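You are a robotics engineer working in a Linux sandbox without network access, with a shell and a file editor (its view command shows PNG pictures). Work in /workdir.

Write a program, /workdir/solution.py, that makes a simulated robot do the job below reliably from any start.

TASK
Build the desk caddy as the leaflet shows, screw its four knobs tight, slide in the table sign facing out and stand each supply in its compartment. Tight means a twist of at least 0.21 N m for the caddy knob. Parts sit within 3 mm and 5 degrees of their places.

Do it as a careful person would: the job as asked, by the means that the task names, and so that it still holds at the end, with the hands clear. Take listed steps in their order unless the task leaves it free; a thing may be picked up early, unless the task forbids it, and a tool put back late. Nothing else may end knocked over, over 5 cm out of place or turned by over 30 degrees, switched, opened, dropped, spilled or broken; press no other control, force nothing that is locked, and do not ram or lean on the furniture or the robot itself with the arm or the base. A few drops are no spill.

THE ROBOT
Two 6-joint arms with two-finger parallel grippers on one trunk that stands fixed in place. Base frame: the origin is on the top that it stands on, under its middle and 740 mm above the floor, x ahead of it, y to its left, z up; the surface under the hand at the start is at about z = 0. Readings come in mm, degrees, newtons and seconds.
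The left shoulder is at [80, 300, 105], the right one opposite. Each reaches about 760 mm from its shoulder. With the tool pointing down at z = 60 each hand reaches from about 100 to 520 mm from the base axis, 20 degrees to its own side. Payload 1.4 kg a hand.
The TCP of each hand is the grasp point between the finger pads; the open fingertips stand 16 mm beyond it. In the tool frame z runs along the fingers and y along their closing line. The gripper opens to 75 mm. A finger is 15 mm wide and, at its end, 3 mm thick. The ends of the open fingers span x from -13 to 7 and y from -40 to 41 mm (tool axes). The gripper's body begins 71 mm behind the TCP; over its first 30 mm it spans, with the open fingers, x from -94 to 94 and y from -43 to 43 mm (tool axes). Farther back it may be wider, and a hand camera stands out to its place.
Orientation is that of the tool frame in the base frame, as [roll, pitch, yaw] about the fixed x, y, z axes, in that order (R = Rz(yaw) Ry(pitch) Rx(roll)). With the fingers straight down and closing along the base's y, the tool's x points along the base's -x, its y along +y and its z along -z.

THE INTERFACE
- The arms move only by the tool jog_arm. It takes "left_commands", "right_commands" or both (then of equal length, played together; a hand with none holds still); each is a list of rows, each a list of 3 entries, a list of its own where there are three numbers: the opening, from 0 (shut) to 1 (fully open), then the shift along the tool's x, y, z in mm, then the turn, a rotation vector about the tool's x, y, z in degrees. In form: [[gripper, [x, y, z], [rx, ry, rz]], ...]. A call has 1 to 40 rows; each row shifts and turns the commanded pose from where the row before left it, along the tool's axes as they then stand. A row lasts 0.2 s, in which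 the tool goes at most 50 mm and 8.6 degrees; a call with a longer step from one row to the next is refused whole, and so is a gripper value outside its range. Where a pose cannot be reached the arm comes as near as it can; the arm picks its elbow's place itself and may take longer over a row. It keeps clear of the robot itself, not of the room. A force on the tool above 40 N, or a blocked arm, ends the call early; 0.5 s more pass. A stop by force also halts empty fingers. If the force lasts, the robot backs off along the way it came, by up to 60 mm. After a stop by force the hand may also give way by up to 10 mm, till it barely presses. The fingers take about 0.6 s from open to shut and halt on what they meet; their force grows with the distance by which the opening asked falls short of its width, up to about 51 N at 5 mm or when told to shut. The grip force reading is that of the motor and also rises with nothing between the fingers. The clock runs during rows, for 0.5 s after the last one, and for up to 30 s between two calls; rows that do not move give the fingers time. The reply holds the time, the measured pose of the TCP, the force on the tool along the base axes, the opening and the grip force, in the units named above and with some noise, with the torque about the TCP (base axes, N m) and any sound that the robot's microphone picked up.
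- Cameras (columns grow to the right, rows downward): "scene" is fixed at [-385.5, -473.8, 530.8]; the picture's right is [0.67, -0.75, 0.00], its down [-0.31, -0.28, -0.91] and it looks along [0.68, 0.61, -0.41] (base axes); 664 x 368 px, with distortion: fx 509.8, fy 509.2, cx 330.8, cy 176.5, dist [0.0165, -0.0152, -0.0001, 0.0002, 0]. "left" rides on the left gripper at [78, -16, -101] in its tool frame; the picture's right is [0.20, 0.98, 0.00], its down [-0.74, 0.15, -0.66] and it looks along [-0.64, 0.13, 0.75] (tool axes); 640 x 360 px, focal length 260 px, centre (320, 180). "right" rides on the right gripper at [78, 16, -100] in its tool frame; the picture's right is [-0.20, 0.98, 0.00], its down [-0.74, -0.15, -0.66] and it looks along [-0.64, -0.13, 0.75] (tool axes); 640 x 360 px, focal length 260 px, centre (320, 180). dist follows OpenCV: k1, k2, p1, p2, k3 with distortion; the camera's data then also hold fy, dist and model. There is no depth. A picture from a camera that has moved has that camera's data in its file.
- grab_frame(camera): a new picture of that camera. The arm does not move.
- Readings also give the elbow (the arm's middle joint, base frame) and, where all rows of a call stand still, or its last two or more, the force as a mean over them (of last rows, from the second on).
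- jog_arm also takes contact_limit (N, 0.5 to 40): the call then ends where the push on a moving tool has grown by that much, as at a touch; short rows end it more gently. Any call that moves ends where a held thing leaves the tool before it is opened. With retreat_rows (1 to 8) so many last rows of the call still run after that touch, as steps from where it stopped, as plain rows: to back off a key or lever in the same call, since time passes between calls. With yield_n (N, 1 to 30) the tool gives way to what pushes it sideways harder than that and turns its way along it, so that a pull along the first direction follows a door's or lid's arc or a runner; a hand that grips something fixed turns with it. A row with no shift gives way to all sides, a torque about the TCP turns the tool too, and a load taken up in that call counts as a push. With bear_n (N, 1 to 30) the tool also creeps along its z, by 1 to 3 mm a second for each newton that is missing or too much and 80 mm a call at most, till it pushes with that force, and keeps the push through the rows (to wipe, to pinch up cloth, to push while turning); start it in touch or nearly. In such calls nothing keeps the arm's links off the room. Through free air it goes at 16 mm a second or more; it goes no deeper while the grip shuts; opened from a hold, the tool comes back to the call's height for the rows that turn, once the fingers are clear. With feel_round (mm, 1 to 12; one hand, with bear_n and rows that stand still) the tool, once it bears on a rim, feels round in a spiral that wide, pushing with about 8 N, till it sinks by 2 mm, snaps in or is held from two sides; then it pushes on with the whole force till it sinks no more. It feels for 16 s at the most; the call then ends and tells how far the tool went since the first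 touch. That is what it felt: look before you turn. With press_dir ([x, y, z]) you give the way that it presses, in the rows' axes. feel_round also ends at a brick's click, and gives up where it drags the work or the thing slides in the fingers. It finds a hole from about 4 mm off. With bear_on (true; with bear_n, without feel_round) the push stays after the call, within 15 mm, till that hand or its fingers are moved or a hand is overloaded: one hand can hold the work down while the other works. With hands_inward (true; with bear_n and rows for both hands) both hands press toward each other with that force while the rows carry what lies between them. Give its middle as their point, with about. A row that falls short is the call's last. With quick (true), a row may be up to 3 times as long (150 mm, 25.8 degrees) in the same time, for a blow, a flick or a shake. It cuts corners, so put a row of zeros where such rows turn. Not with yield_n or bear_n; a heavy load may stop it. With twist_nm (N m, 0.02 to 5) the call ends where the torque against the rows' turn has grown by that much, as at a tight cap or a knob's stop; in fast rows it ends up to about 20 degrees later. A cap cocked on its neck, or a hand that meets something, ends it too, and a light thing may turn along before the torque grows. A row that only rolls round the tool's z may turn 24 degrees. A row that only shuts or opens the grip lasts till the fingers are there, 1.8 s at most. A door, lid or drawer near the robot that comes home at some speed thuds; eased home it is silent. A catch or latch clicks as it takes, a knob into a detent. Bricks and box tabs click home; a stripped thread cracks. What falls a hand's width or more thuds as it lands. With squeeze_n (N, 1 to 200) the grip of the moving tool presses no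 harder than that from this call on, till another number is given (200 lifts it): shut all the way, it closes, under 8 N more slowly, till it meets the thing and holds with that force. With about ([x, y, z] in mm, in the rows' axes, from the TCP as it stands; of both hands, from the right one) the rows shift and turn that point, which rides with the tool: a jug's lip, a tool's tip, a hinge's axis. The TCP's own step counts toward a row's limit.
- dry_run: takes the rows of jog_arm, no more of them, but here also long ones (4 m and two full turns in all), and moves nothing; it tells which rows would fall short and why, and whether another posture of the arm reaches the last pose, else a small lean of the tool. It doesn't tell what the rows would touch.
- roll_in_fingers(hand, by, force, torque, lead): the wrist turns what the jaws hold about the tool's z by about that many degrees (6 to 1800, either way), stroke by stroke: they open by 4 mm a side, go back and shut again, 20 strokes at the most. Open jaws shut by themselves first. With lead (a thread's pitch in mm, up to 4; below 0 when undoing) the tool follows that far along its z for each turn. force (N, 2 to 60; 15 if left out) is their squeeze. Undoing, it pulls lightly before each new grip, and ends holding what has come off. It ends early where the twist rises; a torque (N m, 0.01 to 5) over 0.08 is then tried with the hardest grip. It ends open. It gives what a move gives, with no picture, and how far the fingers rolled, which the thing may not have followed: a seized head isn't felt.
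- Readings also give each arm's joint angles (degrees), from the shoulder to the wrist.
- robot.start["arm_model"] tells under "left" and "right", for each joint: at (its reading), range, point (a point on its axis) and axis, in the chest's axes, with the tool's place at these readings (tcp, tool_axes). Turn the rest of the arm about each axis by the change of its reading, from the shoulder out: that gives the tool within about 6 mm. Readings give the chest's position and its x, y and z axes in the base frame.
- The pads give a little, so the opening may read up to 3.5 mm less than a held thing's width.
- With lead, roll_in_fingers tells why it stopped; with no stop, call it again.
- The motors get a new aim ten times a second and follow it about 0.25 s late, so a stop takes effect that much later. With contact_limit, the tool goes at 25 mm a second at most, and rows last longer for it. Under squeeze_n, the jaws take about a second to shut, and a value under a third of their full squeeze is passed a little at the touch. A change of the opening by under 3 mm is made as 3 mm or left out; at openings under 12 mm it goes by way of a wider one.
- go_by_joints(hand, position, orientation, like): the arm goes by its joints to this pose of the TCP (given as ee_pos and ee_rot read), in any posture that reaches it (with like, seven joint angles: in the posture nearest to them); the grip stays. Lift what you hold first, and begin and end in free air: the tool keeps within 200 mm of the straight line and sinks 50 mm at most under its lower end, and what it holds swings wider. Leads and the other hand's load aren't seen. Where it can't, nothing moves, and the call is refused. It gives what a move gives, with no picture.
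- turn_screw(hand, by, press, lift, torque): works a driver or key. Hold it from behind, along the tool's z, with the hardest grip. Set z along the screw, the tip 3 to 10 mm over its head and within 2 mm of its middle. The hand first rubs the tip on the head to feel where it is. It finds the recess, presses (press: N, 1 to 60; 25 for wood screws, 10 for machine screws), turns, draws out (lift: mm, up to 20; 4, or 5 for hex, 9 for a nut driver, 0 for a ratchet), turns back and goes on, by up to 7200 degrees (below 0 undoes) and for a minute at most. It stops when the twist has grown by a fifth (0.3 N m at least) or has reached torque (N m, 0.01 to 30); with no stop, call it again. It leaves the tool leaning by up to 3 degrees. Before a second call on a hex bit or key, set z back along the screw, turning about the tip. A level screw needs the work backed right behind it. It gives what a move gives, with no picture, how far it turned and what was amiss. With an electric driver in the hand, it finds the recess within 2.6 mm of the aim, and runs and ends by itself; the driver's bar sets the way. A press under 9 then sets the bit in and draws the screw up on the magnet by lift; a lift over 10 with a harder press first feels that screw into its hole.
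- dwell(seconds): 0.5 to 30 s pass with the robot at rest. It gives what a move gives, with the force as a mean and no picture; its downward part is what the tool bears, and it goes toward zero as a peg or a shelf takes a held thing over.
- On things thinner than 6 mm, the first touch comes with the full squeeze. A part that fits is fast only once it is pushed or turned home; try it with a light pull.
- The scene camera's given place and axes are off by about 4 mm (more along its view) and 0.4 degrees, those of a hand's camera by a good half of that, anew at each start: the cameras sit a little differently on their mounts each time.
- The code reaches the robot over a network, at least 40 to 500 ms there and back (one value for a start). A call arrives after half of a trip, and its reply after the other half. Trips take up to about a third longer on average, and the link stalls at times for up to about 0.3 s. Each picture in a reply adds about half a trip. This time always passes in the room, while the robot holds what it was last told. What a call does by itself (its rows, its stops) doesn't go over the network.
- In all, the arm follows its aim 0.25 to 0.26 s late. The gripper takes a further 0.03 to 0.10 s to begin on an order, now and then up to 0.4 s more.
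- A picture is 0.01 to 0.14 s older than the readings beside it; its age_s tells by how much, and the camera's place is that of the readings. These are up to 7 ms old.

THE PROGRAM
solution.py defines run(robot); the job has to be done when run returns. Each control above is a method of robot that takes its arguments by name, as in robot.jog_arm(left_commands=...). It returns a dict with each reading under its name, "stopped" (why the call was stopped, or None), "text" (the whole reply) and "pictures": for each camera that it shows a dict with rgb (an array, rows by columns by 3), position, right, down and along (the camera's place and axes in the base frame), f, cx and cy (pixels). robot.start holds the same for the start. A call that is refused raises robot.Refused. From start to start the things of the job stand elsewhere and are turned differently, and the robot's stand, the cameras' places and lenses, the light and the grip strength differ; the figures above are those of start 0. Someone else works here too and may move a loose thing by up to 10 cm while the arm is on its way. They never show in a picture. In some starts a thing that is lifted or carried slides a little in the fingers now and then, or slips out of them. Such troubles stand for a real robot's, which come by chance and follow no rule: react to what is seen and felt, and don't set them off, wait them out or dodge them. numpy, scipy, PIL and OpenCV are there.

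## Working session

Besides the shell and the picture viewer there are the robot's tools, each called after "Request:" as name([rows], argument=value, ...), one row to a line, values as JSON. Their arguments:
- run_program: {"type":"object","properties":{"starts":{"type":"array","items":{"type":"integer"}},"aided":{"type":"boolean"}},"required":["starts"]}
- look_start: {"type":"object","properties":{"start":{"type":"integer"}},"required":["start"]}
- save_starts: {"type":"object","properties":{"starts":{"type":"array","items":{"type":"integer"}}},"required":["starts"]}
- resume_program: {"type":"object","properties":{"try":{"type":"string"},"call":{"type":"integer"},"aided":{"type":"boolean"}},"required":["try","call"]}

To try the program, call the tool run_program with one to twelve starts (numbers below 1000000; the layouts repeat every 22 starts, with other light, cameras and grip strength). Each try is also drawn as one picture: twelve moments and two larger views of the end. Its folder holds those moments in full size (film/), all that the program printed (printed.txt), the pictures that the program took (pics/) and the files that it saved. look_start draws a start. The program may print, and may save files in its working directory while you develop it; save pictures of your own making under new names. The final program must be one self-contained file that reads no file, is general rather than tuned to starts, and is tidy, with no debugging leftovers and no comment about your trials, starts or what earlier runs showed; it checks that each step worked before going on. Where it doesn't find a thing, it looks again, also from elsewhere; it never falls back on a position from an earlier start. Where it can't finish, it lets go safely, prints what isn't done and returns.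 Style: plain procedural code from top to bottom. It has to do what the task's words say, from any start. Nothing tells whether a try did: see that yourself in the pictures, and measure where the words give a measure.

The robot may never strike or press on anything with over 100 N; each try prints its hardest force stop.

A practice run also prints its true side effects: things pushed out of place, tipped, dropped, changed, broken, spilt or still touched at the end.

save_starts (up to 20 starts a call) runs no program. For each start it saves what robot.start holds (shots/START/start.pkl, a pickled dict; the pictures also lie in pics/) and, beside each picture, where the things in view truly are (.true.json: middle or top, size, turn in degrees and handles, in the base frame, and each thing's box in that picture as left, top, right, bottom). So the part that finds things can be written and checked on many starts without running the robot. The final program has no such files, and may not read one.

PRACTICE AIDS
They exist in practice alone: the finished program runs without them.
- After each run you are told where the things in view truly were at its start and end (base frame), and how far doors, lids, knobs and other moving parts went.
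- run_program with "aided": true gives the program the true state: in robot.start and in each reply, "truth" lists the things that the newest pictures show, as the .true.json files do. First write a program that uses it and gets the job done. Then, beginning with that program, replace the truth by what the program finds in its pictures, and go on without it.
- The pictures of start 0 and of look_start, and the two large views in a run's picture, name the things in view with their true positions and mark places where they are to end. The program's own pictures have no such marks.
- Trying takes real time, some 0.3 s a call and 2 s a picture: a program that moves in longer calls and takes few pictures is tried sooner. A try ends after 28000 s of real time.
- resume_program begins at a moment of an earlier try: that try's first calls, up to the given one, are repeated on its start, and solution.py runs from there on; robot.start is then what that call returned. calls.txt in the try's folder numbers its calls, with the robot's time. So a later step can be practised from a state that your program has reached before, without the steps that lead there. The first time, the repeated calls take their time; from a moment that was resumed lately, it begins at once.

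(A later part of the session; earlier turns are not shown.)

```bash
cd /workdir && cat src/h_planning.py src/z_main.py
```

```text
# ---------------------------------------------------------------- choosing hand, grasp and seat

EASY, HARDEST = 2.7, 14
WAY_IN, WAY_OUT, SHORT, LIFT, STROKE_STEP = 20, 12, 22, 15, 7.0
CADDY_OUTLINE = np.array([(x, y, 8) for x in range(-70, 71, 20) for y in range(-70, 71, 20) if 70 in (abs(x), abs(y))], float)


def supposing(job, thing, **changes):
    """The job as it would be with the thing changed so, and that thing."""
    moved = dict(thing, **changes)
    things = [moved if t is thing else t for t in job["things"]]
    return dict(job, things=things, caddy=things[0]), moved


def tilt_of(tools):
    return np.degrees(np.arccos(np.clip(-tools[..., Z, Z], -1, 1)))


def strain(job, hand, tools, width, ignore=None):
    """For each row of tool poses, how near it comes to the joints' limits and to things; infinite if too near."""
    q = joints_to_reach(job, hand, tools)
    room, gap = joint_room(q).min(1), np.zeros(len(q))
    within = room > 1
    for barred in job["barred"][hand]:
        within &= np.abs(q - barred).max(2).min(1) > 7
    if within.any():
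        gaps, heights = clearance(job, hand, q[within].reshape(-1, 6), width, ignore=ignore)
        gap[within] = np.minimum(gaps, 4 * heights).reshape(within.sum(), -1).min(1)
    chance = job["random"].uniform(0, min(job["troubles"], 4) / 2, len(q))
    near_limits = 1.5 * ramp(room, 16, 3) + 2 * ramp(room, 4, 1)
    return np.where(gap > 0, near_limits + ramp(gap, 7, 0) + tilt_of(tools[:, 0]) / 50 + chance, np.inf)


def eased(job, hand, tools):
    """These tool poses, pitched about the fingers' closing line where a joint would come near its limit."""
    options = tools[..., None, :, :] @ pose(R=spin(Y, np.array([0, 4, -4, 8, -8, 12, -12, 16, -16, 21, -21.0])))
    best = np.minimum(joint_room(joints_to_reach(job, hand, options)), 6).argmax(-1)
    return np.take_along_axis(options, best[..., None, None, None], -3)[..., 0, :, :]


def backed_off(job, hand, at, distance):
    """Tool poses back from these along the fingers, and more upward where the camera hangs low under the hand."""
    upward = ramp(-at[..., Z, X], 0.55, 0.95)
    return eased(job, hand, at @ pose(-distance * np.stack([upward, 0 * upward, 1 - upward / 2], -1)))


def drawn_up(job, hand, at):
    """Tool poses after a thing is lifted off its place and drawn back along the fingers."""
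    return backed_off(job, hand, raised(at, LIFT), LIFT)


def strain_to_take(job, hand, thing, grasps):
    at = thing["pose"] @ grasps
    before = backed_off(job, hand, at, thing["standoff"])
    eyes = (before @ job["mount"][hand])[:, None, :3, 3]
    sight_lines = eyes + np.linspace(0.3, 1, 20)[:, None] * (apply(thing["pose"], thing["marks"][0]) - eyes)
    hidden = ramp(gap_to_things(dict(job, racks=[]), sight_lines, np.zeros(20), thing), 12, 0)
    tools = np.stack([at, before, backed_off(job, hand, at, SHORT + 5), drawn_up(job, hand, at)], 1)
    return strain(supposing(job, thing, margin=-3)[0], hand, tools, thing["thickness"] + WAY_IN) + hidden + askew(thing, grasps) / 10


def waiting_height(job, thing):
    """How high over its seat a thing is clear of all that is in the caddy."""
    return max(thing["entry"] + 20, job["caddy"]["model"]["bounds"][1][Z] + 10 - thing["seats"][0][Z, 3])


def strain_to_seat(job, hand, thing, seats, grasps):
    """The strain for each seat with each grasp; the camera should see much of the caddy from over the seat."""
    tools, which = np.unique((seats[:, None] @ flattened(thing, grasps)).reshape(-1, 4, 4).round(5), axis=0, return_inverse=True)
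    at, caddy = job["caddy"]["pose"] @ raised(tools, thing["release"]), job["caddy"]["pose"]
    over = raised(at, waiting_height(job, thing) - thing["release"])
    swung = [turned(raised(at, height), angle) for angle in thing["swing"] for height in (0, 25)]
    cost = strain(job, hand, np.stack([at, over] + swung, 1), thing["thickness"] + WAY_OUT)
    cost += ramp(np.linalg.norm(at[:, :2, 3] - arm_root(hand)[:2], axis=1), 380, 560)
    seen = sight_of(over @ job["mount"][hand], open_view(job, hand, thing["thickness"]), apply(caddy, CADDY_OUTLINE)) > 0
    cost += 2 * ramp(seen.mean(1), 0.5, 0.15) + np.where((tilt_of(at) > thing["steepest"]) | (seen.mean(1) < 0.15), np.inf, 0)
    return cost[which].reshape(len(seats), -1)


def is_in(thing):
    return thing["state"] in ("started", "built")


def free_seats(job, thing):
    taken = [t["seat"][:3, 3] for t in job["things"] if is_in(t) and t["name"] == thing["name"]]
    return np.array([s for s in thing["seats"] if all(np.linalg.norm(s[:3, 3] - place) > 20 for place in taken)])


def way_to_take(job, hand, thing, grasps):
    """The hand, the thing, those of the grasps by which it can take the thing, and their strain."""
    if job["held"][hand]:
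        return hand, thing, inv(thing["grip"])[None], np.zeros(1)
    cost = strain_to_take(job, hand, thing, grasps)
    return hand, thing, grasps[np.isfinite(cost)], cost[np.isfinite(cost)]


def ways_to_take(job, things):
    """The ways in which the hands can take one of the things, the easiest first; a thing that is held goes before all."""
    pairs = [(hand, held) for hand, held in job["held"].items() if held] or [(hand, t) for hand in job["hands"] for t in things]
    ways = [way_to_take(job, hand, thing, thing["grasps"]) for hand, thing in pairs]
    return sorted([way for way in ways if len(way[3])], key=lambda way: way[3].min())


def best_way(job, ways):
    """The least strain with which a thing can be built in, and the hand, thing, grasp and seat for it."""
    best = (np.inf,)
    for hand, thing, grasps, taking in ways:
        if taking.min(initial=np.inf) < best[0]:
            seats = free_seats(job, thing)
            cost = taking + strain_to_seat(job, hand, thing, seats, grasps)
            seat, grasp = np.unravel_index(cost.argmin(), cost.shape)
            if cost.min() < best[0]:
                best = (cost.min(), hand, thing, grasps[grasp], seats[seat])
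    return best


def gap_on_table(job, points, ignore):
    """For each row of points near the table, the least gap to things, fixtures and whatever else lies about."""
    radii = np.zeros(points.shape[1])
    clutter = job["clutter"].query(points[..., :2])[0].min(1)
    return np.minimum.reduce([gap_to_things(job, points, radii, ignore), gap_to_fixtures(job, points, radii), clutter,
                              gap_to_balls(points, radii, COLUMN_BALLS[:, :3], COLUMN_BALLS[:, 3] + 25)])


def slide_path(start, goal):
    """Poses by which the caddy slides and turns from start to goal, both included."""
    shift, turn = (goal - start)[:3, 3], wrap(yaw_of(goal) - yaw_of(start))
    shares = np.linspace(0, 1, int(max(np.linalg.norm(shift) / 8, abs(turn) / 4)) + 2)
    return pose(shares[:, None] * shift) @ turned(start, shares * turn)


def best_handle(job, goal):
    """The least strain with which the caddy can be slid to the goal, and the hand, part and grasp for it."""
    caddy, best = job["caddy"], (np.inf,)
    path = slide_path(caddy["pose"], goal)
    gaps = gap_on_table(job, apply(path, CADDY_OUTLINE), caddy)
    if gaps.min() < min(10, gaps[0] - 1):
        return best
    for hand in [hand for hand in job["hands"] if not job["held"][hand]]:
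        for part in [t for t in job["things"] if t["state"] == "built" and len(t["handles"])]:
            grasps = part["seat"] @ part["handles"]
            along = path[::3] @ grasps[:, None]
            along = np.concatenate([along, (goal @ grasps)[:, None], raised(goal @ grasps, 50)[:, None]], 1)
            at = caddy["pose"] @ grasps
            cost = strain(job, hand, np.stack([at, backed_off(job, hand, at, part["standoff"])], 1), part["thickness"] + WAY_IN)
            cost += strain(job, hand, along, part["thickness"] + WAY_IN, caddy)
            if cost.min() < best[0]:
                best = (cost.min(), hand, part, grasps[cost.argmin()])
    return best


def best_slide(job, strain_there, limit, least=0.0):
    """The best new pose for the caddy if, with the trouble of getting there, it makes a strain less than the limit."""
    caddy, best = job["caddy"], None
    goals = shifted(caddy["pose"], 70, 35, range(-150, 151, 15))
    steps = offset(caddy["pose"], goals)
    trouble = 1 + np.linalg.norm(steps[:, :2], axis=1) / 50 + np.abs(steps[:, 5]) / 120
    for n in np.argsort(trouble)[1:]:
        if trouble[n] + least > limit:
            break
        handle = best_handle(job, goals[n])
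        if np.isfinite(handle[0]):
            cost = trouble[n] + handle[0] / 3 + strain_there(supposing(job, caddy, pose=goals[n])[0])
            if cost < limit:
                limit, best = cost - 0.3, handle[1:] + (goals[n],)
    return limit, best


def strain_with_relay(job, things):
    """The least strain with which one of the things can be taken and, in another grasp if need be, built in."""
    for _, thing, _, taking in ways_to_take(job, things)[:1]:
        grasps = thing["grasps"]
        return taking.min() + best_way(job, [(hand, thing, grasps, np.zeros(len(grasps))) for hand in job["hands"]])[0]
    return np.inf


def free_spots(job, thing, count):
    """Upright poses for the thing on bare parts of the table, drawn by chance."""
    places = job["random"].uniform([40, -750, 0], [400, 750, 0], (40 * count, 3))
    places = places[gap_on_table(job, places[:, None] + [0, 0, 15], thing) > 55][:count]
    return pose(places, spin(Z, job["random"].uniform(0, 360, len(places))))


def best_relay(job, ways, strain_there, limit):
    """The best spot to stand a thing on if, with the trouble of getting it there, that makes a strain less than the limit."""
    best = None
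    for hand, thing, grasps, taking in [way for way in ways if not way[1]["rack"]][:2]:
        spots = free_spots(job, thing, 300)
        for spot in spots[np.argsort(np.linalg.norm((spots - job["caddy"]["pose"])[:, :2, 3], axis=1))[:150]]:
            there, moved = supposing(dict(job, held=dict.fromkeys(SIDE)), thing, pose=spot)
            bringing = 2 + taking + strain_to_take(there, hand, moved, flattened(thing, grasps))
            if bringing.min() + 0.5 < limit:
                cost = bringing.min() + strain_there(there, moved)
                if cost < limit:
                    limit, best = cost - 0.3, (hand, thing, grasps[bringing.argmin()], spot)
    return limit, best


def best_stroke(job, knob):
    """The hand that can turn farthest round a knob on its stud, and its grasps along that clockwise stroke."""
    grasps, strokes = turned(raised(knob["seat"] @ knob["grasps"][0], 1), np.arange(360, -360, -STROKE_STEP)), []
    tools = job["caddy"]["pose"] @ grasps
    for hand in job["hands"]:
        free = np.isfinite(strain(job, hand, np.stack([tools, raised(tools, knob["standoff"])], 1), knob["thickness"] + WAY_IN))
        free &= np.minimum(*(joint_room(joints_to_reach(job, hand, raised(tools, z))) for z in (0, -40))) > 9
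        strokes += [(hand, knob, grasps[stretch]) for stretch in ndimage.find_objects(ndimage.label(free)[0])]
    strokes = [stroke for stroke in strokes if len(stroke[2]) > 7]
    if not strokes:
        raise RuntimeError("no hand can turn the knob")
    return max(strokes, key=lambda stroke: len(stroke[2]) + 5 * (stroke[0] == job["at work"]))


def easier_plans(job, ways, limit):
    """Plans to slide the caddy or to stand a thing elsewhere after which it is built in with less strain, the best last."""
    def after_slide(there):
        return best_way(there, [way_to_take(there, *way[:3]) for way in ways[:2]])[0]

    def after_relay(there, moved):
        return best_way(there, ways_to_take(there, [moved]))[0]

    limit, slide = best_slide(job, after_slide, limit, ways[0][3].min())
    return [(slide_caddy, slide), (relay, best_relay(job, ways, after_relay, limit)[1])]


def clearing_plans(job, things):
    """Plans to get the caddy or a neighbour out of the way to one of the things, the best last."""
    def afterwards(there, *_):
        return strain_with_relay(there, things)

    neighbours = [t for t in standing_things(job)[1:] if t["name"] != things[0]["name"]
                  and np.linalg.norm((t["pose"] - things[0]["pose"])[:2, 3]) < 160]
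    limit, slide = best_slide(job, afterwards, min(afterwards(job), HARDEST) + job["troubles"], 3)
    return [(slide_caddy, slide), (relay, best_relay(job, ways_to_take(job, neighbours), afterwards, limit)[1])]


def choose(job, things):
    """What to do next toward building in one of these things: a function and its arguments."""
    for knob in [t for t in things if t["state"] == "started"]:
        return tighten, best_stroke(job, knob)
    ways = ways_to_take(job, things)
    limit, *way = best_way(job, ways)
    note("direct", things[0]["name"], limit)
    choices = [(build, way)] + (easier_plans(job, ways, min(limit, HARDEST)) if ways and limit > EASY else [])
    if not any(plan for _, plan in choices):
        choices = clearing_plans(job, things)
    if not any(plan for _, plan in choices):
        raise RuntimeError(f"no hand can bring the {things[0]['name']} to its seat")
    choice = [choice for choice in choices if choice[1]][-1]
    note("choice", choice[0].__name__, choice[1][0], choice[1][1]["name"], limit, tilt_of(choice[1][2]), choice[1][3][:2, 3], yaw_of(choice[1][3]))
    return choice


# ---------------------------------------------------------------- the job

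def new_job(robot):
    caddy = dict(name="caddy", model=BASE, rest=np.eye(4), signs=np.zeros(1), rack=False, margin=0, state="lost")
    job = {"robot": robot, "reading": robot.start, "random": np.random.default_rng(0), "troubles": 0,
           "caddy": caddy, "things": [caddy] + [dict(kind, state="lost", missing=False) for kind in KINDS for _ in range(kind["count"])],
           "racks": [], "far edge": ([0], [NEAREST_LEAFLET]), "back wall": 600, "side edges": (-NEAREST_WALL, NEAREST_WALL),
           "floor": OVER_EVERYTHING, "hands": list(SIDE), "at work": None, "held": dict.fromkeys(SIDE),
           "error": dict.fromkeys(SIDE, np.zeros(9)), "tint": dict.fromkeys(SIDE, USUAL_TINT),
           "opening": dict.fromkeys(SIDE, 75), "lead": dict.fromkeys(SIDE, np.zeros(6)), "aim known": dict.fromkeys(SIDE, False),
           "barred": {hand: [] for hand in SIDE}, "aim": {}, "mount": {}}
    for hand in SIDE:
        picture = robot.start["pictures"][hand]
        axes = Rotation.from_matrix(np.array([picture["right"], picture["down"], picture["along"]]).T).as_matrix()
        job["mount"][hand] = inv(read_pose(robot.start, hand)) @ pose(picture["position"], axes)
        job["aim"][hand] = motor_joints(job, hand)
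    return job


def attempt(job, action, *arguments):
    """Runs an action and recovers from a mishap; tells whether it went without one."""
    try:
        action(job, *arguments)
        return True
    except (RuntimeError, job["robot"].Refused) as trouble:
        print("Trouble:", trouble)
        if action is not recover:
            attempt(job, recover)
        return False


def recover(job):
    """After a mishap, notes whether the hand still has its thing, lets go of anything else and lifts the hand clear."""
    hand = job["at work"]
    if hand:
        thing, width = job["held"][hand], job["reading"][hand + "_gripper_width"]
        if thing and width < max(1.2, thing["thickness"] - 5):
            job["held"][hand], thing["state"] = None, "lost"
        elif thing and thing["state"] == "threaded":
            job["held"][hand] = None
            build_in(job, thing, thing["seat"], "started")
        if not job["held"][hand] and job["opening"][hand] == 0 and width > 1.2:
            set_opening(job, hand, width + WAY_OUT, rest=3)
        start = true_pose(job, hand, job["aim"][hand])
        path = straight_path(job, hand, start, raised(start, np.clip(150 - start[Z, 3], 5, 70)), 10)
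        drive(job, hand, path[np.minimum.accumulate(joint_room(path)) > 1])


def advance(job, things):
    """Does the next action toward building in one of these things; a lost one is looked for at once and again at last."""
    for thing in [job["caddy"]] + things:
        if thing["state"] == "lost" and (thing is job["caddy"] or not thing["missing"] or all(t["missing"] for t in things)):
            thing["missing"] = True
            search(job, thing)
        thing["missing"] = thing["state"] == "lost"
    action, plan = choose(job, [t for t in things if not t["missing"]])
    action(job, *plan)


def do_step(job, kinds):
    """Builds in all things of these kinds, trying again after mishaps; tells whether they are all in."""
    names, job["troubles"] = [kind["name"] for kind in kinds], 0
    for _ in range(60):
        left = [t for t in job["things"] if t["name"] in names and t["state"] != "built"]
        if not left or job["troubles"] > 8:
            break
        checkpoint(job, "before " + left[0]["name"])
        job["troubles"] += not attempt(job, advance, left)
    return not left


def put_away(job, hand):
    """Sets down what the hand still holds and parks it."""
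    if job["held"][hand]:
        spots = free_spots(job, job["held"][hand], 300)
        tools = spots @ inv(job["held"][hand]["grip"])
        set_down(job, hand, spots[strain(job, hand, np.stack([tools, raised(tools, 50)], 1), 50).argmin()])
    park(job, hand)


def finish_job(job):
    for hand in sorted(SIDE, key=lambda hand: hand != job["at work"]):
        attempt(job, put_away, hand)
    left = [t["name"] for t in job["things"][1:] if t["state"] != "built"]
    print("Not done: " + ", ".join(left) if left else "The caddy is built and filled.")


def run(robot):
    job = new_job(robot)
    if any(attempt(job, survey) for _ in range(3)):
        for kinds in STEPS:
            if not do_step(job, kinds):
                break
    finish_job(job)
```

```bash
cd /workdir && cat src/e_looking.py src/f_survey.py src/g_finding.py
```

```text
# ---------------------------------------------------------------- looking with the hand cameras

VIEW_SLOPES = np.array([1.23, 0.69], np.float32)
ON_TABLE = [30, 30, 2.5, 0.7, 0.7, 20]
IN_FINGERS = [1.5, 1, 0.7, 0.5, 1.0, 0.5]
SLIDES = np.array([pose([x, 0, z], spin(Y, turn)) for x in range(-8, 9, 2) for z in range(-8, 17, 2) for turn in range(-18, 19, 3)])


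def look(job, hand):
    picture, width = job["robot"].grab_frame(camera=hand)["pictures"][hand], job["reading"][hand + "_gripper_width"]
    view = dict(rgb=picture["rgb"], like=colour_maps(picture["rgb"], job["tint"][hand]), focal=picture["f"],
                centre=np.array([picture["cx"], picture["cy"]]) - 0.5, hand=hand, joints=motor_joints(job, hand),
                fingers=finger_model(width), free=open_view(job, hand, width))
    place_camera(job, view)
    if job["held"][hand]:
        job["held"][hand]["pose"] = view["tool"] @ job["held"][hand]["grip"]
    return view


def place_camera(job, view):
    view["tool"] = true_pose(job, view["hand"], view["joints"])
    view["camera"] = view["tool"] @ job["mount"][view["hand"]]


def scene(job, view, thing):
    """The thing, followed by all that may hide it in this view or lie behind it."""
    around = standing_things(job) + [t for t in [job["held"][view["hand"]]] if t]
    near = [t for t in around if t is not thing and np.linalg.norm((t["pose"] - thing["pose"])[:2, 3]) < 170]
    return [thing, dict(model=view["fingers"], pose=view["tool"])] + near


def measure_tint(job, views):
    """Learns how the table looks to a camera: it fills most of the ground near the robot."""
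    places = table_places(20).reshape(-1, 3)
    places = places[(places[:, X] < NEAREST_LEAFLET) & (np.abs(places[:, Y]) < NEAREST_WALL)]
    found = np.hstack([log_colours(v["rgb"])[:, *nearest_pixels(v, places[sight_of(v["camera"], v["free"], places) > 0.1])]
                       for v in views])
    tint = job["tint"][views[0]["hand"]] = np.median(found[:, found[2] > np.median(found[2]) - 0.4], 1)
    for view in views:
        view["like"] = colour_maps(view["rgb"], tint)


def measure_mount(job, views):
    """Finds where the camera really sits on its hand from the outline of the open fingers."""
    hand, found = views[0]["hand"], []
    for view in views:
        place_camera(job, view)
        fingers = dict(model=view["fingers"], pose=view["tool"])
        share = fit(view, [fingers], [2.5, 2.5, 2.5, 0.25, 0.25, 0.25], stages=[(match_by_colour, 16)] + ROUGH_TO_FINE)
        found.append((share, inv(fingers["pose"]) @ view["camera"]))
    job["mount"][hand] = max(found, key=lambda f: f[0])[1]


def open_view(job, hand, width):
    """A coarse picture of where the hand does not block its camera's view."""
    grid = np.stack(np.meshgrid(np.linspace(-1, 1, 80) * VIEW_SLOPES[0], np.linspace(-1, 1, 45) * VIEW_SLOPES[1], [1.0]), -1)
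    mount, held = job["mount"][hand], job["held"][hand]
    bodies = [dict(model=finger_model(width), pose=np.eye(4))] + ([dict(held, pose=held["grip"])] if held else [])
    free = cast(bodies, mount[:3, 3], grid.reshape(-1, 3) @ mount[:3, :3].T)[1] < 0
    return cv2.erode(free.reshape(45, 80).astype(np.uint8), np.ones((3, 3)), borderValue=0)


def sight_of(cameras, free, points):
    """How well a camera at each of these poses sees each point: 0 if hidden, 1 if near and from above."""
    local = apply(inv(cameras), points).astype(np.float32)
    slopes = local[..., :2] / np.maximum(local[..., 2:], 1) / VIEW_SLOPES
    columns, rows = np.moveaxis(((np.clip(slopes, -1, 1) + 1) * [39.5, 22]).round().astype(int), -1, 0)
    distance = np.linalg.norm(local, axis=-1)
    return free[rows, columns] * np.minimum(1, (300 / distance) ** 2) * ramp(cameras[..., 2, 3:] / distance, 0.15, 0.6)


def viewpoints(job, hand, points, count=1500):
    """Free postures that see some of these points, and how well each sees each of them."""
    q = job["random"].uniform([-140, -65, 15, 10, 50, -110], [140, 75, 150, 82, 130, 110], (30000, 6))
    tools = true_pose(job, hand, q)
    useful = (tools[:, 2, 2] < -0.55) & (tools[:, 2, 3] > job["floor"] + 25) & (tools[:, 2, 3] < 340)
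    q, cameras = q[useful], tools[useful] @ job["mount"][hand]
    width = job["reading"][hand + "_gripper_width"]
    free = open_view(job, hand, width)
    promise = sight_of(cameras, free, points[::1 + len(points) // 40]).mean(1)
    chosen = np.argsort(-promise * job["random"].uniform(0.2, 1, len(q)))[:count]
    gaps, heights = clearance(job, hand, q[chosen], width, job["held"][hand])
    chosen = chosen[(promise[chosen] > 0) & (gaps > 30) & (heights > job["floor"] + 10)]
    return q[chosen], sight_of(cameras[chosen], free, points)


def effort(job, hand, postures):
    return np.abs(postures - job["aim"][hand]).sum(-1)


def look_over(job, hand, points, count, earlier=()):
    """Takes pictures that together show these points best, beyond what the earlier ones show."""
    postures, sight = viewpoints(job, hand, points, 4000)
    known = sum((sight_of(v["camera"], v["free"], points) for v in earlier), np.zeros(len(points)))
    wanted, views = np.ones(len(postures)), []
    for _ in range(4 * count * (len(postures) > 0)):
        gain = wanted * (np.log(known + sight + 0.1) - np.log(known + 0.1)).sum(1)
        best = np.argmax(gain / (600 + effort(job, hand, postures)))
        wanted *= ramp(np.abs(postures - postures[best]).sum(1), 0, 90)
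        if travel_if_free(job, hand, postures[best]):
            views.append(look(job, hand))
            known = known + sight[best]
        if len(views) == count:
            break
    return views


# ---------------------------------------------------------------- calibration

def solve_errors(job, sightings):
    """Joint errors and shifts of both arms, and the base's place, that explain all sightings of the base."""
    base = job["caddy"]
    usual = np.tile([3, 3, 3, 3, 3, 3, 4, 4, 4.0], 2)

    def misfit(x):
        errors = dict(job, error=dict(left=x[:9], right=x[9:18]))
        found = np.array([true_pose(errors, hand, q) @ seen for hand, q, seen, _ in sightings])
        noise = np.array([s[3] for s in sightings])[:, None] * [0.7, 0.7, 0.7, 0.25, 0.25, 0.2]
        return np.r_[(offset(upright(x[18], x[19], 0, x[20]), found) / noise).ravel(), x[:18] / usual]

    start = np.r_[job["error"]["left"], job["error"]["right"], base["pose"][:2, 3], yaw_of(base["pose"])]
    x = least_squares(misfit, start, loss="soft_l1", f_scale=2).x
    job["error"] = dict(left=x[:9], right=x[9:18])
    base["pose"] = upright(x[18], x[19], 0, x[20])


def most_telling(job, hand, postures, done):
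    """The posture whose picture adds most to what is known about the arm's errors."""
    def slopes(q):
        def base_seen(error):
            return inv(true_pose(dict(error={hand: error}), hand, q)) @ job["caddy"]["pose"]
        return np.stack([offset(base_seen(np.zeros(9)), base_seen(e)) for e in np.eye(9)], -1) / np.c_[[1, 1, 1, 0.3, 0.3, 0.3]]

    known = np.eye(9) / 9 + sum((s.T @ s for s in map(slopes, done)), np.zeros((9, 9)))
    new = slopes(postures)
    gain = np.linalg.slogdet(known + np.swapaxes(new, 1, 2) @ new)[1]
    return postures[np.argmax(gain - 0.004 * effort(job, hand, postures))]


def sight_base(job, view, sightings, span):
    """Fits the base freely to this view and, if it is there, learns from it."""
    seen = dict(job["caddy"])
    bodies = [seen, dict(model=view["fingers"], pose=view["tool"])]
    for reach, step, turns, blur in ((span, 6, range(-12, 13, 4), 5), (9, 3, (-3, 0, 3), 3)):
        poses = shifted(seen["pose"], reach, step, turns)
        seen["pose"] = poses[outline_scores(view, bodies, poses, blur).argmax()]
    share = fit(view, bodies, [30, 30, 20, 5, 5, 10], stages=[(match_by_colour, 14)] * 2 + ROUGH_TO_FINE)
    note("sight base", view["hand"], share, colour_share(view, bodies), offset(job["caddy"]["pose"], seen["pose"]))
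    if share < 0.5 or colour_share(view, bodies) < 0.5:
        return False
    away = np.linalg.norm((view["camera"] - seen["pose"])[:3, 3])
    sightings.append((view["hand"], view["joints"], inv(view["tool"]) @ seen["pose"], max(1, (away / 280) ** 2)))
    solve_errors(job, sightings)
    return True


def calibrate(job, hand, sightings, views):
    """Looks at the base from several postures to learn how the real hand differs from its readings."""
    done, outline = [], np.array([(x, y, 10) for x in (-75, 0, 75) for y in (-75, 0, 75)])
    for attempt in range(14):
        if attempt in (0, 2):
            postures, sight = viewpoints(job, hand, apply(job["caddy"]["pose"], outline), 3000)
            whole = sight.min(1)
            postures = postures[whole > max(0.12, 0.5 * whole.max(initial=0))][:250]
        if len(done) == 8 or len(postures) == 0:
            break
        q = most_telling(job, hand, postures, done)
        postures = postures[(postures != q).any(1)]
        if travel_if_free(job, hand, q):
            views.append(look(job, hand))
            if sight_base(job, views[-1], sightings, 72 if len(done) < 3 else 24):
                done.append(views[-1]["joints"])
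    return len(done) >= 4


# ---------------------------------------------------------------- finding one thing again

def groove_signs(view, bodies):
    """For each quarter turn of a post, evidence that its grooves are on those sides, from its top and its faces."""
    eye, solid = view["camera"][:3, 3], dict(model=SOLID_POST, pose=bodies[0]["pose"])
    signs = np.zeros(4)
    for k, side in enumerate(solid["pose"] @ pose(R=spin(Z, 90.0 * np.arange(4)))):
        spots = [(8.5, 66)] * 2
        if apply(inv(side), eye)[X] - 12 > 0.6 * abs(apply(inv(side), eye)[Y]):
            spots += [(12, z) for z in (25, 35, 45, 55)]
        points = apply(side, np.array([(x, y, z) for x, z in spots for y in (0, -7.5, 7.5)]))
        pixels = project(view, points)
        seen = (inside(view, pixels) & (cast([solid] + bodies[1:], eye, points - eye)[0] > 0.99)).reshape(-1, 3).all(1)
        colours = np.log(sample(view["rgb"], pixels[None])[0] + 6).reshape(-1, 3, 3)
        contrast = np.linalg.norm(colours[:, :1] - colours[:, 1:], axis=2).min(1)
        signs[k] = (np.minimum(contrast, 0.5) - 0.17)[seen].sum()
    return signs + np.roll(signs, -1)


def face_signs(view, ways, around):
    """Evidence for each of two ways round of a plate, from the patches where they would look different."""
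    outline = np.vstack([project(view, apply(way["pose"], way["model"]["points"])) for way in ways])
    (u0, v0), (u1, v1) = np.clip([outline.min(0), outline.max(0)], 0, np.array(view["rgb"].shape[1::-1]) - 1).astype(int)
    rows, columns = np.mgrid[v0:v1 + 1, u0:u1 + 1]
    directions, expected = rays(view, np.stack([columns, rows], -1).reshape(-1, 2)), []
    for way in ways:
        _, who, colour = cast([way] + around, view["camera"][:3, 3], directions)
        expected.append(np.where(who == 0, colour, OTHER).reshape(rows.shape))
    differ = ndimage.binary_opening(expected[0] != expected[1], np.ones((2, 2)))
    return np.array([(view["like"][mine, rows, columns] - 0.5)[differ & (mine != OTHER)].sum(dtype=float) / 30 for mine in expected])


def has_heading(thing):
    return not is_round(thing) or thing["rest"][Z, Z] < 0.9


def likely_starts(view, bodies, span):
    """Poses within span from which to fit the first body, the most promising first."""
    thing = bodies[0]
    start, turns = thing["pose"], range(-45, 45, 9) if thing["model"] is POST else range(-20, 21, 4)
    for reach, step, angles, blur in [(span, 8, range(-42, 43, 6), 6)] * (span > 40) + [(min(span, 28), 4, turns, 4)] * (span > 10):
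        poses = shifted(start, reach, step, angles if has_heading(thing) else [0])
        poses = poses[np.argsort(-outline_scores(view, [dict(thing, pose=start)] + bodies[1:], poses, blur))]
        start = poses[0]
    yield start
    if span > 10:
        yield thing["pose"]
        for _ in range(min(4, len(poses) // 30)):
            poses = poses[np.abs(offset(poses[0], poses)).max(1) > 7]
            yield poses[0]


def fit_on_table(view, thing, around, span, tries, turn=0):
    """A copy of the thing, turned about its own upright, at the pose within span that fits the view best."""
    flip, fits = upright(0, 0, 0, turn), []
    thing = dict(thing, pose=thing["pose"] @ flip, rest=thing["rest"] @ flip)
    leeway = own_axes(thing["rest"], ON_TABLE) * [1, 1, 1, 1, 1, 1e-3 if is_round(thing) else 1]
    for start in likely_starts(view, [thing] + around, span):
        seen, poses = dict(thing, pose=start), shifted(start, 4, 1.5, (-3, 0, 3) if has_heading(thing) else [0])
        seen["pose"] = poses[outline_scores(view, [seen] + around, poses, 2).argmax()]
        expected = raised(levelled(seen["pose"], seen["rest"]), np.clip((seen["pose"] - seen["rest"])[Z, 3], -5, 5))
        seen["share"] = fit(view, [seen] + around, leeway, expected, ROUGH_TO_FINE[1:])
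        seen["match"] = seen["share"] * colour_share(view, [seen] + around)
        fits.append(seen)
        if seen["share"] > 0.75 and seen["match"] > 0.4 or len(fits) == tries:
            break
    return max(fits, key=lambda seen: seen["share"] + seen["match"])


def locate(job, view, thing, span=6, tries=1):
    """Fits a standing thing to this view within span of where it was; tells how well it matches, 0 if it is not there."""
    around = scene(job, view, thing)[1:] + [rack_of(thing)] * thing["rack"]
    seen, count = fit_on_table(view, thing, around, span, tries), len(thing["signs"])
    if count > 1:
        if count == 2:
            signs = face_signs(view, [seen, fit_on_table(view, thing, around, span, tries, 180)], around)
        else:
            signs = groove_signs(view, [seen] + around)
        signs = np.maximum(signs - signs.max(), -3) * min(1.0, 200 / np.linalg.norm((view["camera"] - seen["pose"])[:3, 3])) ** 2
        note("signs", signs, thing["signs"])
        signs += thing["signs"] * (np.abs(offset(thing["pose"], seen["pose"])) < 25).all()
        if signs.argmax():
            seen = fit_on_table(view, seen, around, 12, tries, 360 / count * signs.argmax())
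        seen["signs"] = np.roll(signs, -signs.argmax())
    note("locate", thing["name"], seen["share"], seen["match"] / max(seen["share"], 0.01), offset(thing["pose"], seen["pose"]))
    if seen["share"] < 0.4 or seen["match"] < 0.3 * seen["share"]:
        return 0
    thing.update(seen)
    return seen["match"]


def own_axes(T, leeway):
    """A leeway along and about the outer axes, put into those of the pose T."""
    return (np.reshape(leeway, (2, 3)) @ np.abs(T[:3, :3])).ravel()


def locate_in_hand(job, view, thing):
    """Fits the held thing to this view, also as if it had slid; tells whether it is in the fingers.

    Between flat pads it can only shift in their plane and turn about their closing line.
    The grip is the median of the last fits that agree.
    """
    tool, around, fits = view["tool"], scene(job, view, thing)[1:], []
    slides = tool @ SLIDES @ thing["flat grip"]
    slid = slides[outline_scores(view, [thing] + around, slides, 2).argmax()]
    for start, expected, rough in ((thing["pose"], tool @ thing["flat grip"], ROUGH_TO_FINE[2:3]), (slid, slid, ROUGH_TO_FINE[1:3])):
        bodies = [dict(thing, pose=start)] + around
        fit(view, bodies, own_axes(thing["grip"], IN_FINGERS) * own_axes(thing["grip"], [1, 0.3, 1, 0.2, 1, 0.2]), expected, rough)
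        share = fit(view, bodies, own_axes(thing["grip"], IN_FINGERS), expected, ROUGH_TO_FINE[3:])
        colours = colour_share(view, bodies)
        fits.append((share * colours * (share > 0.4 and colours > 0.3), inv(tool) @ bodies[0]["pose"]))
    match, grip = fits[int(fits[1][0] > 1.2 * fits[0][0])]
    note("in hand", thing["name"], fits[0][0], fits[1][0], offset(thing["grip"], grip), offset(thing["flat grip"], grip))
    if not match:
        return False
    if np.abs(offset(thing["grip"], grip)).max() > 2:
        thing["flat grip"], thing["fits"] = flat_grip(inv(thing["flat grip"]), inv(grip)), []
    thing["fits"] = thing["fits"][-4:] + [offset(thing["flat grip"], grip)]
    thing["grip"] = nudge(thing["flat grip"], np.median(thing["fits"], 0))
    thing["pose"] = tool @ thing["grip"]
    return True


def flat_grip(grasp, found):
    """A thing's pose in the tool frame, by the grasp nearest to the found one that has the pads flat as in the given one."""
    return inv(nudge(grasp, offset(grasp, found) * [1, 0, 1, 0, 1, 0]))
# ---------------------------------------------------------------- finding everything on the table

def table_places(step):
    """A grid over the part of the table that the arms may reach."""
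    return np.stack(np.meshgrid(np.arange(-100, 721, step), np.arange(-1000, 1061, step), [0.0], indexing="ij"), -1)[:, :, 0]


def seen_at(view, image, points):
    """The image's values where these points appear."""
    return sample(image, project(view, points.reshape(-1, 3)).reshape(-1, points.shape[-2], 2)).reshape(points.shape[:-1])


def widened(view, colour, pixels):
    return cv2.dilate(view["like"][colour].astype(np.float32), np.ones((pixels, pixels)))


def base_guesses(views):
    """Poses at which a view shows a wooden square with the four stripes round it, the best first."""
    guesses, places = [], table_places(10).reshape(-1, 3)
    inner = np.array([(x, y, FLOOR) for x in (-40, 0, 40) for y in (-40, 0, 40)])
    stripe = np.array([(x, y, FLOOR) for x in (-22, 0, 22) for y in (-54, -63, -72)])
    for view in views:
        sight = sight_of(view["camera"], view["free"], places)
        near = np.flatnonzero((sight > 0.15) & (places[:, X] < 480))
        near = near[seen_at(view, view["like"][WOOD], places[near, None] + inner).mean(1) > 0.5] if len(near) else near
        if len(near):
            poses = (pose(places[near])[:, None] @ pose(R=spin(Z, np.arange(0, 360.0, 10))))[:800].reshape(-1, 4, 4)
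            stripes = [seen_at(view, widened(view, colour, 5), apply(poses @ upright(0, 0, 0, 90 * k), stripe))
                       for k, colour in enumerate((RED, YELLOW, GREEN, BLUE))]
            scores = np.reshape(stripes, (4, -1, 3, 3)).max(3).mean((0, 2))
            scores *= seen_at(view, view["like"][WOOD], apply(poses, inner)).mean(1)
            guesses.append((scores.max() * sight[near[scores.argmax() // 36]] ** 0.2, poses[scores.argmax()], view))
    return sorted(guesses, key=lambda guess: -guess[0])


def nearest_hands(job, place):
    return sorted(job["hands"], key=lambda hand: np.linalg.norm(arm_root(hand) - place))


def places_near(hand, radius):
    places = table_places(45).reshape(-1, 3)
    return places[(np.linalg.norm(places - arm_root(hand), axis=1) < radius) & (places[:, X] < 560)]


def get_bearings(job):
    """Looks over the table with both hands, finds the base and calibrates on it; returns the views."""
    views, sightings, open_views, job["hands"] = [], [], {}, list(SIDE)
    for hand in SIDE:
        set_opening(job, hand, 75)
        open_views[hand] = [look(job, hand)]
        park(job, hand)
        open_views[hand].append(look(job, hand))
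        set_opening(job, hand, 0)
    for _ in range(3):
        for hand in SIDE:
            views += look_over(job, hand, places_near(hand, 680), 8, [v for v in views if v["hand"] == hand])
            measure_tint(job, [v for v in views + open_views[hand] if v["hand"] == hand])
            measure_mount(job, open_views[hand])
        for view in views:
            place_camera(job, view)
        for score, job["caddy"]["pose"], view in base_guesses(views)[:6]:
            note("base guess", score, job["caddy"]["pose"][:2, 3], yaw_of(job["caddy"]["pose"]))
            if sight_base(job, view, sightings, 18):
                break
        if sightings:
            break
    else:
        raise RuntimeError("the base is nowhere to be seen")
    job["caddy"]["state"] = "loose"
    for hand in nearest_hands(job, job["caddy"]["pose"][:3, 3]):
        if not calibrate(job, hand, sightings, views):
            job["hands"].remove(hand)
    for view in views:
        place_camera(job, view)
    return [view for view in views if view["hand"] in job["hands"]]


def table_share(views, points):
    """For each point, how much of the sight of it goes through to the bare table."""
    sight, table = np.zeros((2, len(points)))
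    for view in views:
        weight = clear_sight(view, points)
        weight = weight ** 2 * (weight > 0.04)
        sight, table = sight + weight, table + weight * view["like"][TABLE][nearest_pixels(view, points)]
    return table / (sight + 1e-9)


def map_room(job, views):
    """Notes where the leaflets and the walls begin, and where the table is covered by something unknown."""
    for view in views:
        note_cover(job, view)
    places = table_places(10)
    x, y = places[:, 0, X], places[0, :, Y]
    bare = table_share(views, places.reshape(-1, 3)).reshape(len(x), len(y)) > 0.15
    covered = ~ndimage.binary_opening(bare, np.ones((3, 3))) & (x > NEAREST_LEAFLET)[:, None]
    far = np.where(ndimage.binary_opening(covered, np.ones((7, 9))), x[:, None], x[-1]).min(0) - 5
    job["far edge"], job["back wall"] = (y, ndimage.minimum_filter1d(far, 5)), np.percentile(far, 85)
    lanes = y[bare[x < NEAREST_LEAFLET].mean(0) > 0.25]
    job["side edges"] = (lanes.min(initial=-NEAREST_WALL), lanes.max(initial=NEAREST_WALL))
    job["clutter"] = KDTree(places[~bare][is_vacant(job, places[~bare], 25), :2])


def note_cover(job, view):
    """Notes for each pixel how far off the nearest known thing is that covers it."""
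    view["cover"] = np.full(view["rgb"].shape[:2], 1e4, np.float32)
    middles = [(apply(inv(view["camera"]) @ t["pose"], t["model"]["points"].mean(0)), t) for t in standing_things(job)]
    for middle, thing in sorted(middles, key=lambda m: -m[0][Z]):
        if middle[Z] > 80:
            outline = project(view, apply(thing["pose"], thing["model"]["points"])).astype(np.int32)
            cv2.fillConvexPoly(view["cover"], cv2.convexHull(outline), float(middle[Z]))


def clear_sight(view, points):
    """How well the view shows each point, where no known thing is in the way."""
    depth = apply(inv(view["camera"]), points)[..., Z]
    return sight_of(view["camera"], view["free"], points) * (depth < view["cover"][nearest_pixels(view, points)])


def agreement(views, poses, marks, colours):
    """For each pose, how well the views agree that these marks have one of these colours."""
    points = apply(poses, np.array(marks, float))
    sight, match = np.full(points.shape[:2], 0.1), np.zeros(points.shape[:2])
    for view in views:
        near = np.flatnonzero(sight_of(view["camera"], view["free"], points[:, 0]) > 0.06)
        weight = clear_sight(view, points[near].reshape(-1, 3)).reshape(-1, len(marks))
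        image = np.max([widened(view, colour, 4) for colour in colours], 0)
        sight[near] += weight
        match[near] += weight * image[nearest_pixels(view, points[near])].T
    return (match / sight).mean(1)


def is_vacant(job, places, margin=8):
    """Which of these places on the table are not taken by anything known."""
    spots = places[:, None] * [1, 1, 0] + [0, 0, 8]
    return np.min([gap_to_room(job, spots, 0)] + [gap_to_thing(t, spots, margin) for t in standing_things(job)], 0) > 0


def solitude(job, places):
    """Less than 1 for places within something large and unknown."""
    return 1 - 0.5 * ramp(job["clutter"].query_ball_point(places[:, :2], 60, return_length=True), 20, 50)


def likely_poses(job, views, thing):
    """Where the thing may be, the best first: its colours are there and not round about."""
    marks, colours, (reach, _, top) = thing["marks"], thing["colours"], thing["model"]["bounds"][1]
    places = table_places(6).reshape(-1, 3)
    places = places[is_vacant(job, places)]
    first = agreement(views, pose(places) @ thing["rest"], marks[(marks[:, :2] == 0).all(1)], colours)
    first -= agreement(views, pose(places + [0, 0, top + 15]), [(0, 0, 0)], colours) / 2
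    places = places[np.argsort(-first * solitude(job, places))[:max(1, min(700, (first > 0.2).sum()))]]
    poses = (pose(places)[:, None] @ turned(thing["rest"], range(0, 360, 10) if has_heading(thing) else [0])).reshape(-1, 4, 4)
    about = [*(spin(Z, np.arange(0, 360.0, 90)) @ [reach + 14, 0, 0.7 * top]), (0, 0, top + 14)]
    scores = (agreement(views, poses, marks, colours) - agreement(views, poses, about, colours)) * solitude(job, poses[:, :3, 3])
    if thing["rack"]:
        scores *= ramp(agreement(views, poses, RACK_MARKS, [BROWN]), -0.1, 0.5)
    found = []
    while len(found) < 5 + thing["count"] and scores.max() > 0.15:
        found.append(poses[scores.argmax()])
        note("likely", thing["name"], scores.max(), found[-1][:2, 3], yaw_of(found[-1]))
        scores[np.linalg.norm((poses - found[-1])[:, :2, 3], axis=1) < 35] = 0
    return found


def confirm(job, views, thing):
    """Fits the thing to the views that show its supposed place best; tells how well they bear it out."""
    corners, marks = apply(thing["pose"], np.array(thing["model"]["bounds"])), apply(thing["pose"], thing["marks"])
    sights = np.array([sight_of(v["camera"], v["free"], corners).min() * (clear_sight(v, marks) > 0).mean() for v in views])
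    places, matches = [], []
    for n in np.argsort(-sights)[:min(6, (sights > 0.06).sum())]:
        matches.append(locate(job, views[n], thing, 12))
        if matches[-1]:
            places.append(thing["pose"][:3, 3].copy())
            thing["pose"] = levelled(pose(np.median(places, 0), thing["pose"][:3, :3]), thing["rest"])
    note("confirm", thing["name"], thing["pose"][:2, 3], np.array(matches))
    return sum(sorted(matches)[-3:]) / np.clip(len(matches), 1.3, 3)


def find(job, views, kind):
    """Looks in the views for the lost things of this kind."""
    for rest in kind["rests"]:
        lost, candidates = [t for t in lost_things(job) if t["name"] == kind["name"]], []
        for view in views if lost else []:
            note_cover(job, view)
        for guess in likely_poses(job, views, dict(lost[0], rest=rest)) if lost else []:
            seen = dict(lost[0], rest=rest, pose=guess, signs=0 * lost[0]["signs"], state="loose")
            candidates.append((confirm(job, views, seen), seen))
        for match, seen in sorted(candidates, key=lambda c: -c[0]):
            if lost and match > 0.45 and is_vacant(job, seen["pose"][None, :3, 3])[0]:
                lost.pop(0).update(seen)
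                job["racks"] += [rack_of(seen)] * seen["rack"]
                note("found", seen["name"], match, seen["pose"][:3, 3], yaw_of(seen["pose"]), seen["signs"])


def lost_things(job):
    return [t for t in job["things"] if t["state"] == "lost"]


def find_caddy(job, views):
    """Looks in the views for the caddy near where it was."""
    seen = [dict(job["caddy"]) for _ in views]
    matches = [locate(job, view, caddy, 112) for view, caddy in zip(views, seen)]
    if max(matches, default=0) > 0.4:
        job["caddy"].update(seen[np.argmax(matches)], state="loose")


def look_round(job, places, count, earlier=()):
    """Takes up to count pictures of these places with each hand that is near them."""
    views = []
    for hand in job["hands"]:
        near = places[np.linalg.norm(places - arm_root(hand), axis=1) < 660]
        if len(near) > len(places) / 5:
            views += look_over(job, hand, near[::1 + len(near) // 400], count, [*earlier, *views])
    return views


def survey(job):
    """Maps the table and finds the things on it, with closer looks at all that is not bare table."""
    views = get_bearings(job)
    map_room(job, views)
    for _ in range(3):
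        views += look_round(job, np.pad(job["clutter"].data, ((0, 0), (0, 1))), 4, views)
        for kind in KINDS:
            find(job, views, kind)
        map_room(job, views)
        if not lost_things(job):
            break
    job["floor"] = OVER_CLUTTER


def search(job, thing):
    """Looks for a lost thing, first round where it was last seen and then farther off."""
    job["floor"], views, places = OVER_EVERYTHING, [], table_places(25).reshape(-1, 3)
    for hand in [hand for hand in job["hands"] if not job["held"][hand]]:
        job["opening"][hand] = 0
    for radius, count in ((150, 3), (300, 4), (2000, 8)):
        near = places[np.linalg.norm(places - thing.get("pose", job["caddy"]["pose"])[:3, 3], axis=1) < radius]
        views += look_round(job, near[gap_to_room(job, near[:, None], 0) > 0], count, views)
        if thing is job["caddy"]:
            find_caddy(job, views)
        else:
            find(job, views, thing)
        if thing["state"] != "lost":
            job["floor"] = OVER_CLUTTER
            return
    raise RuntimeError(f"the {thing['name']} is nowhere to be seen")
```

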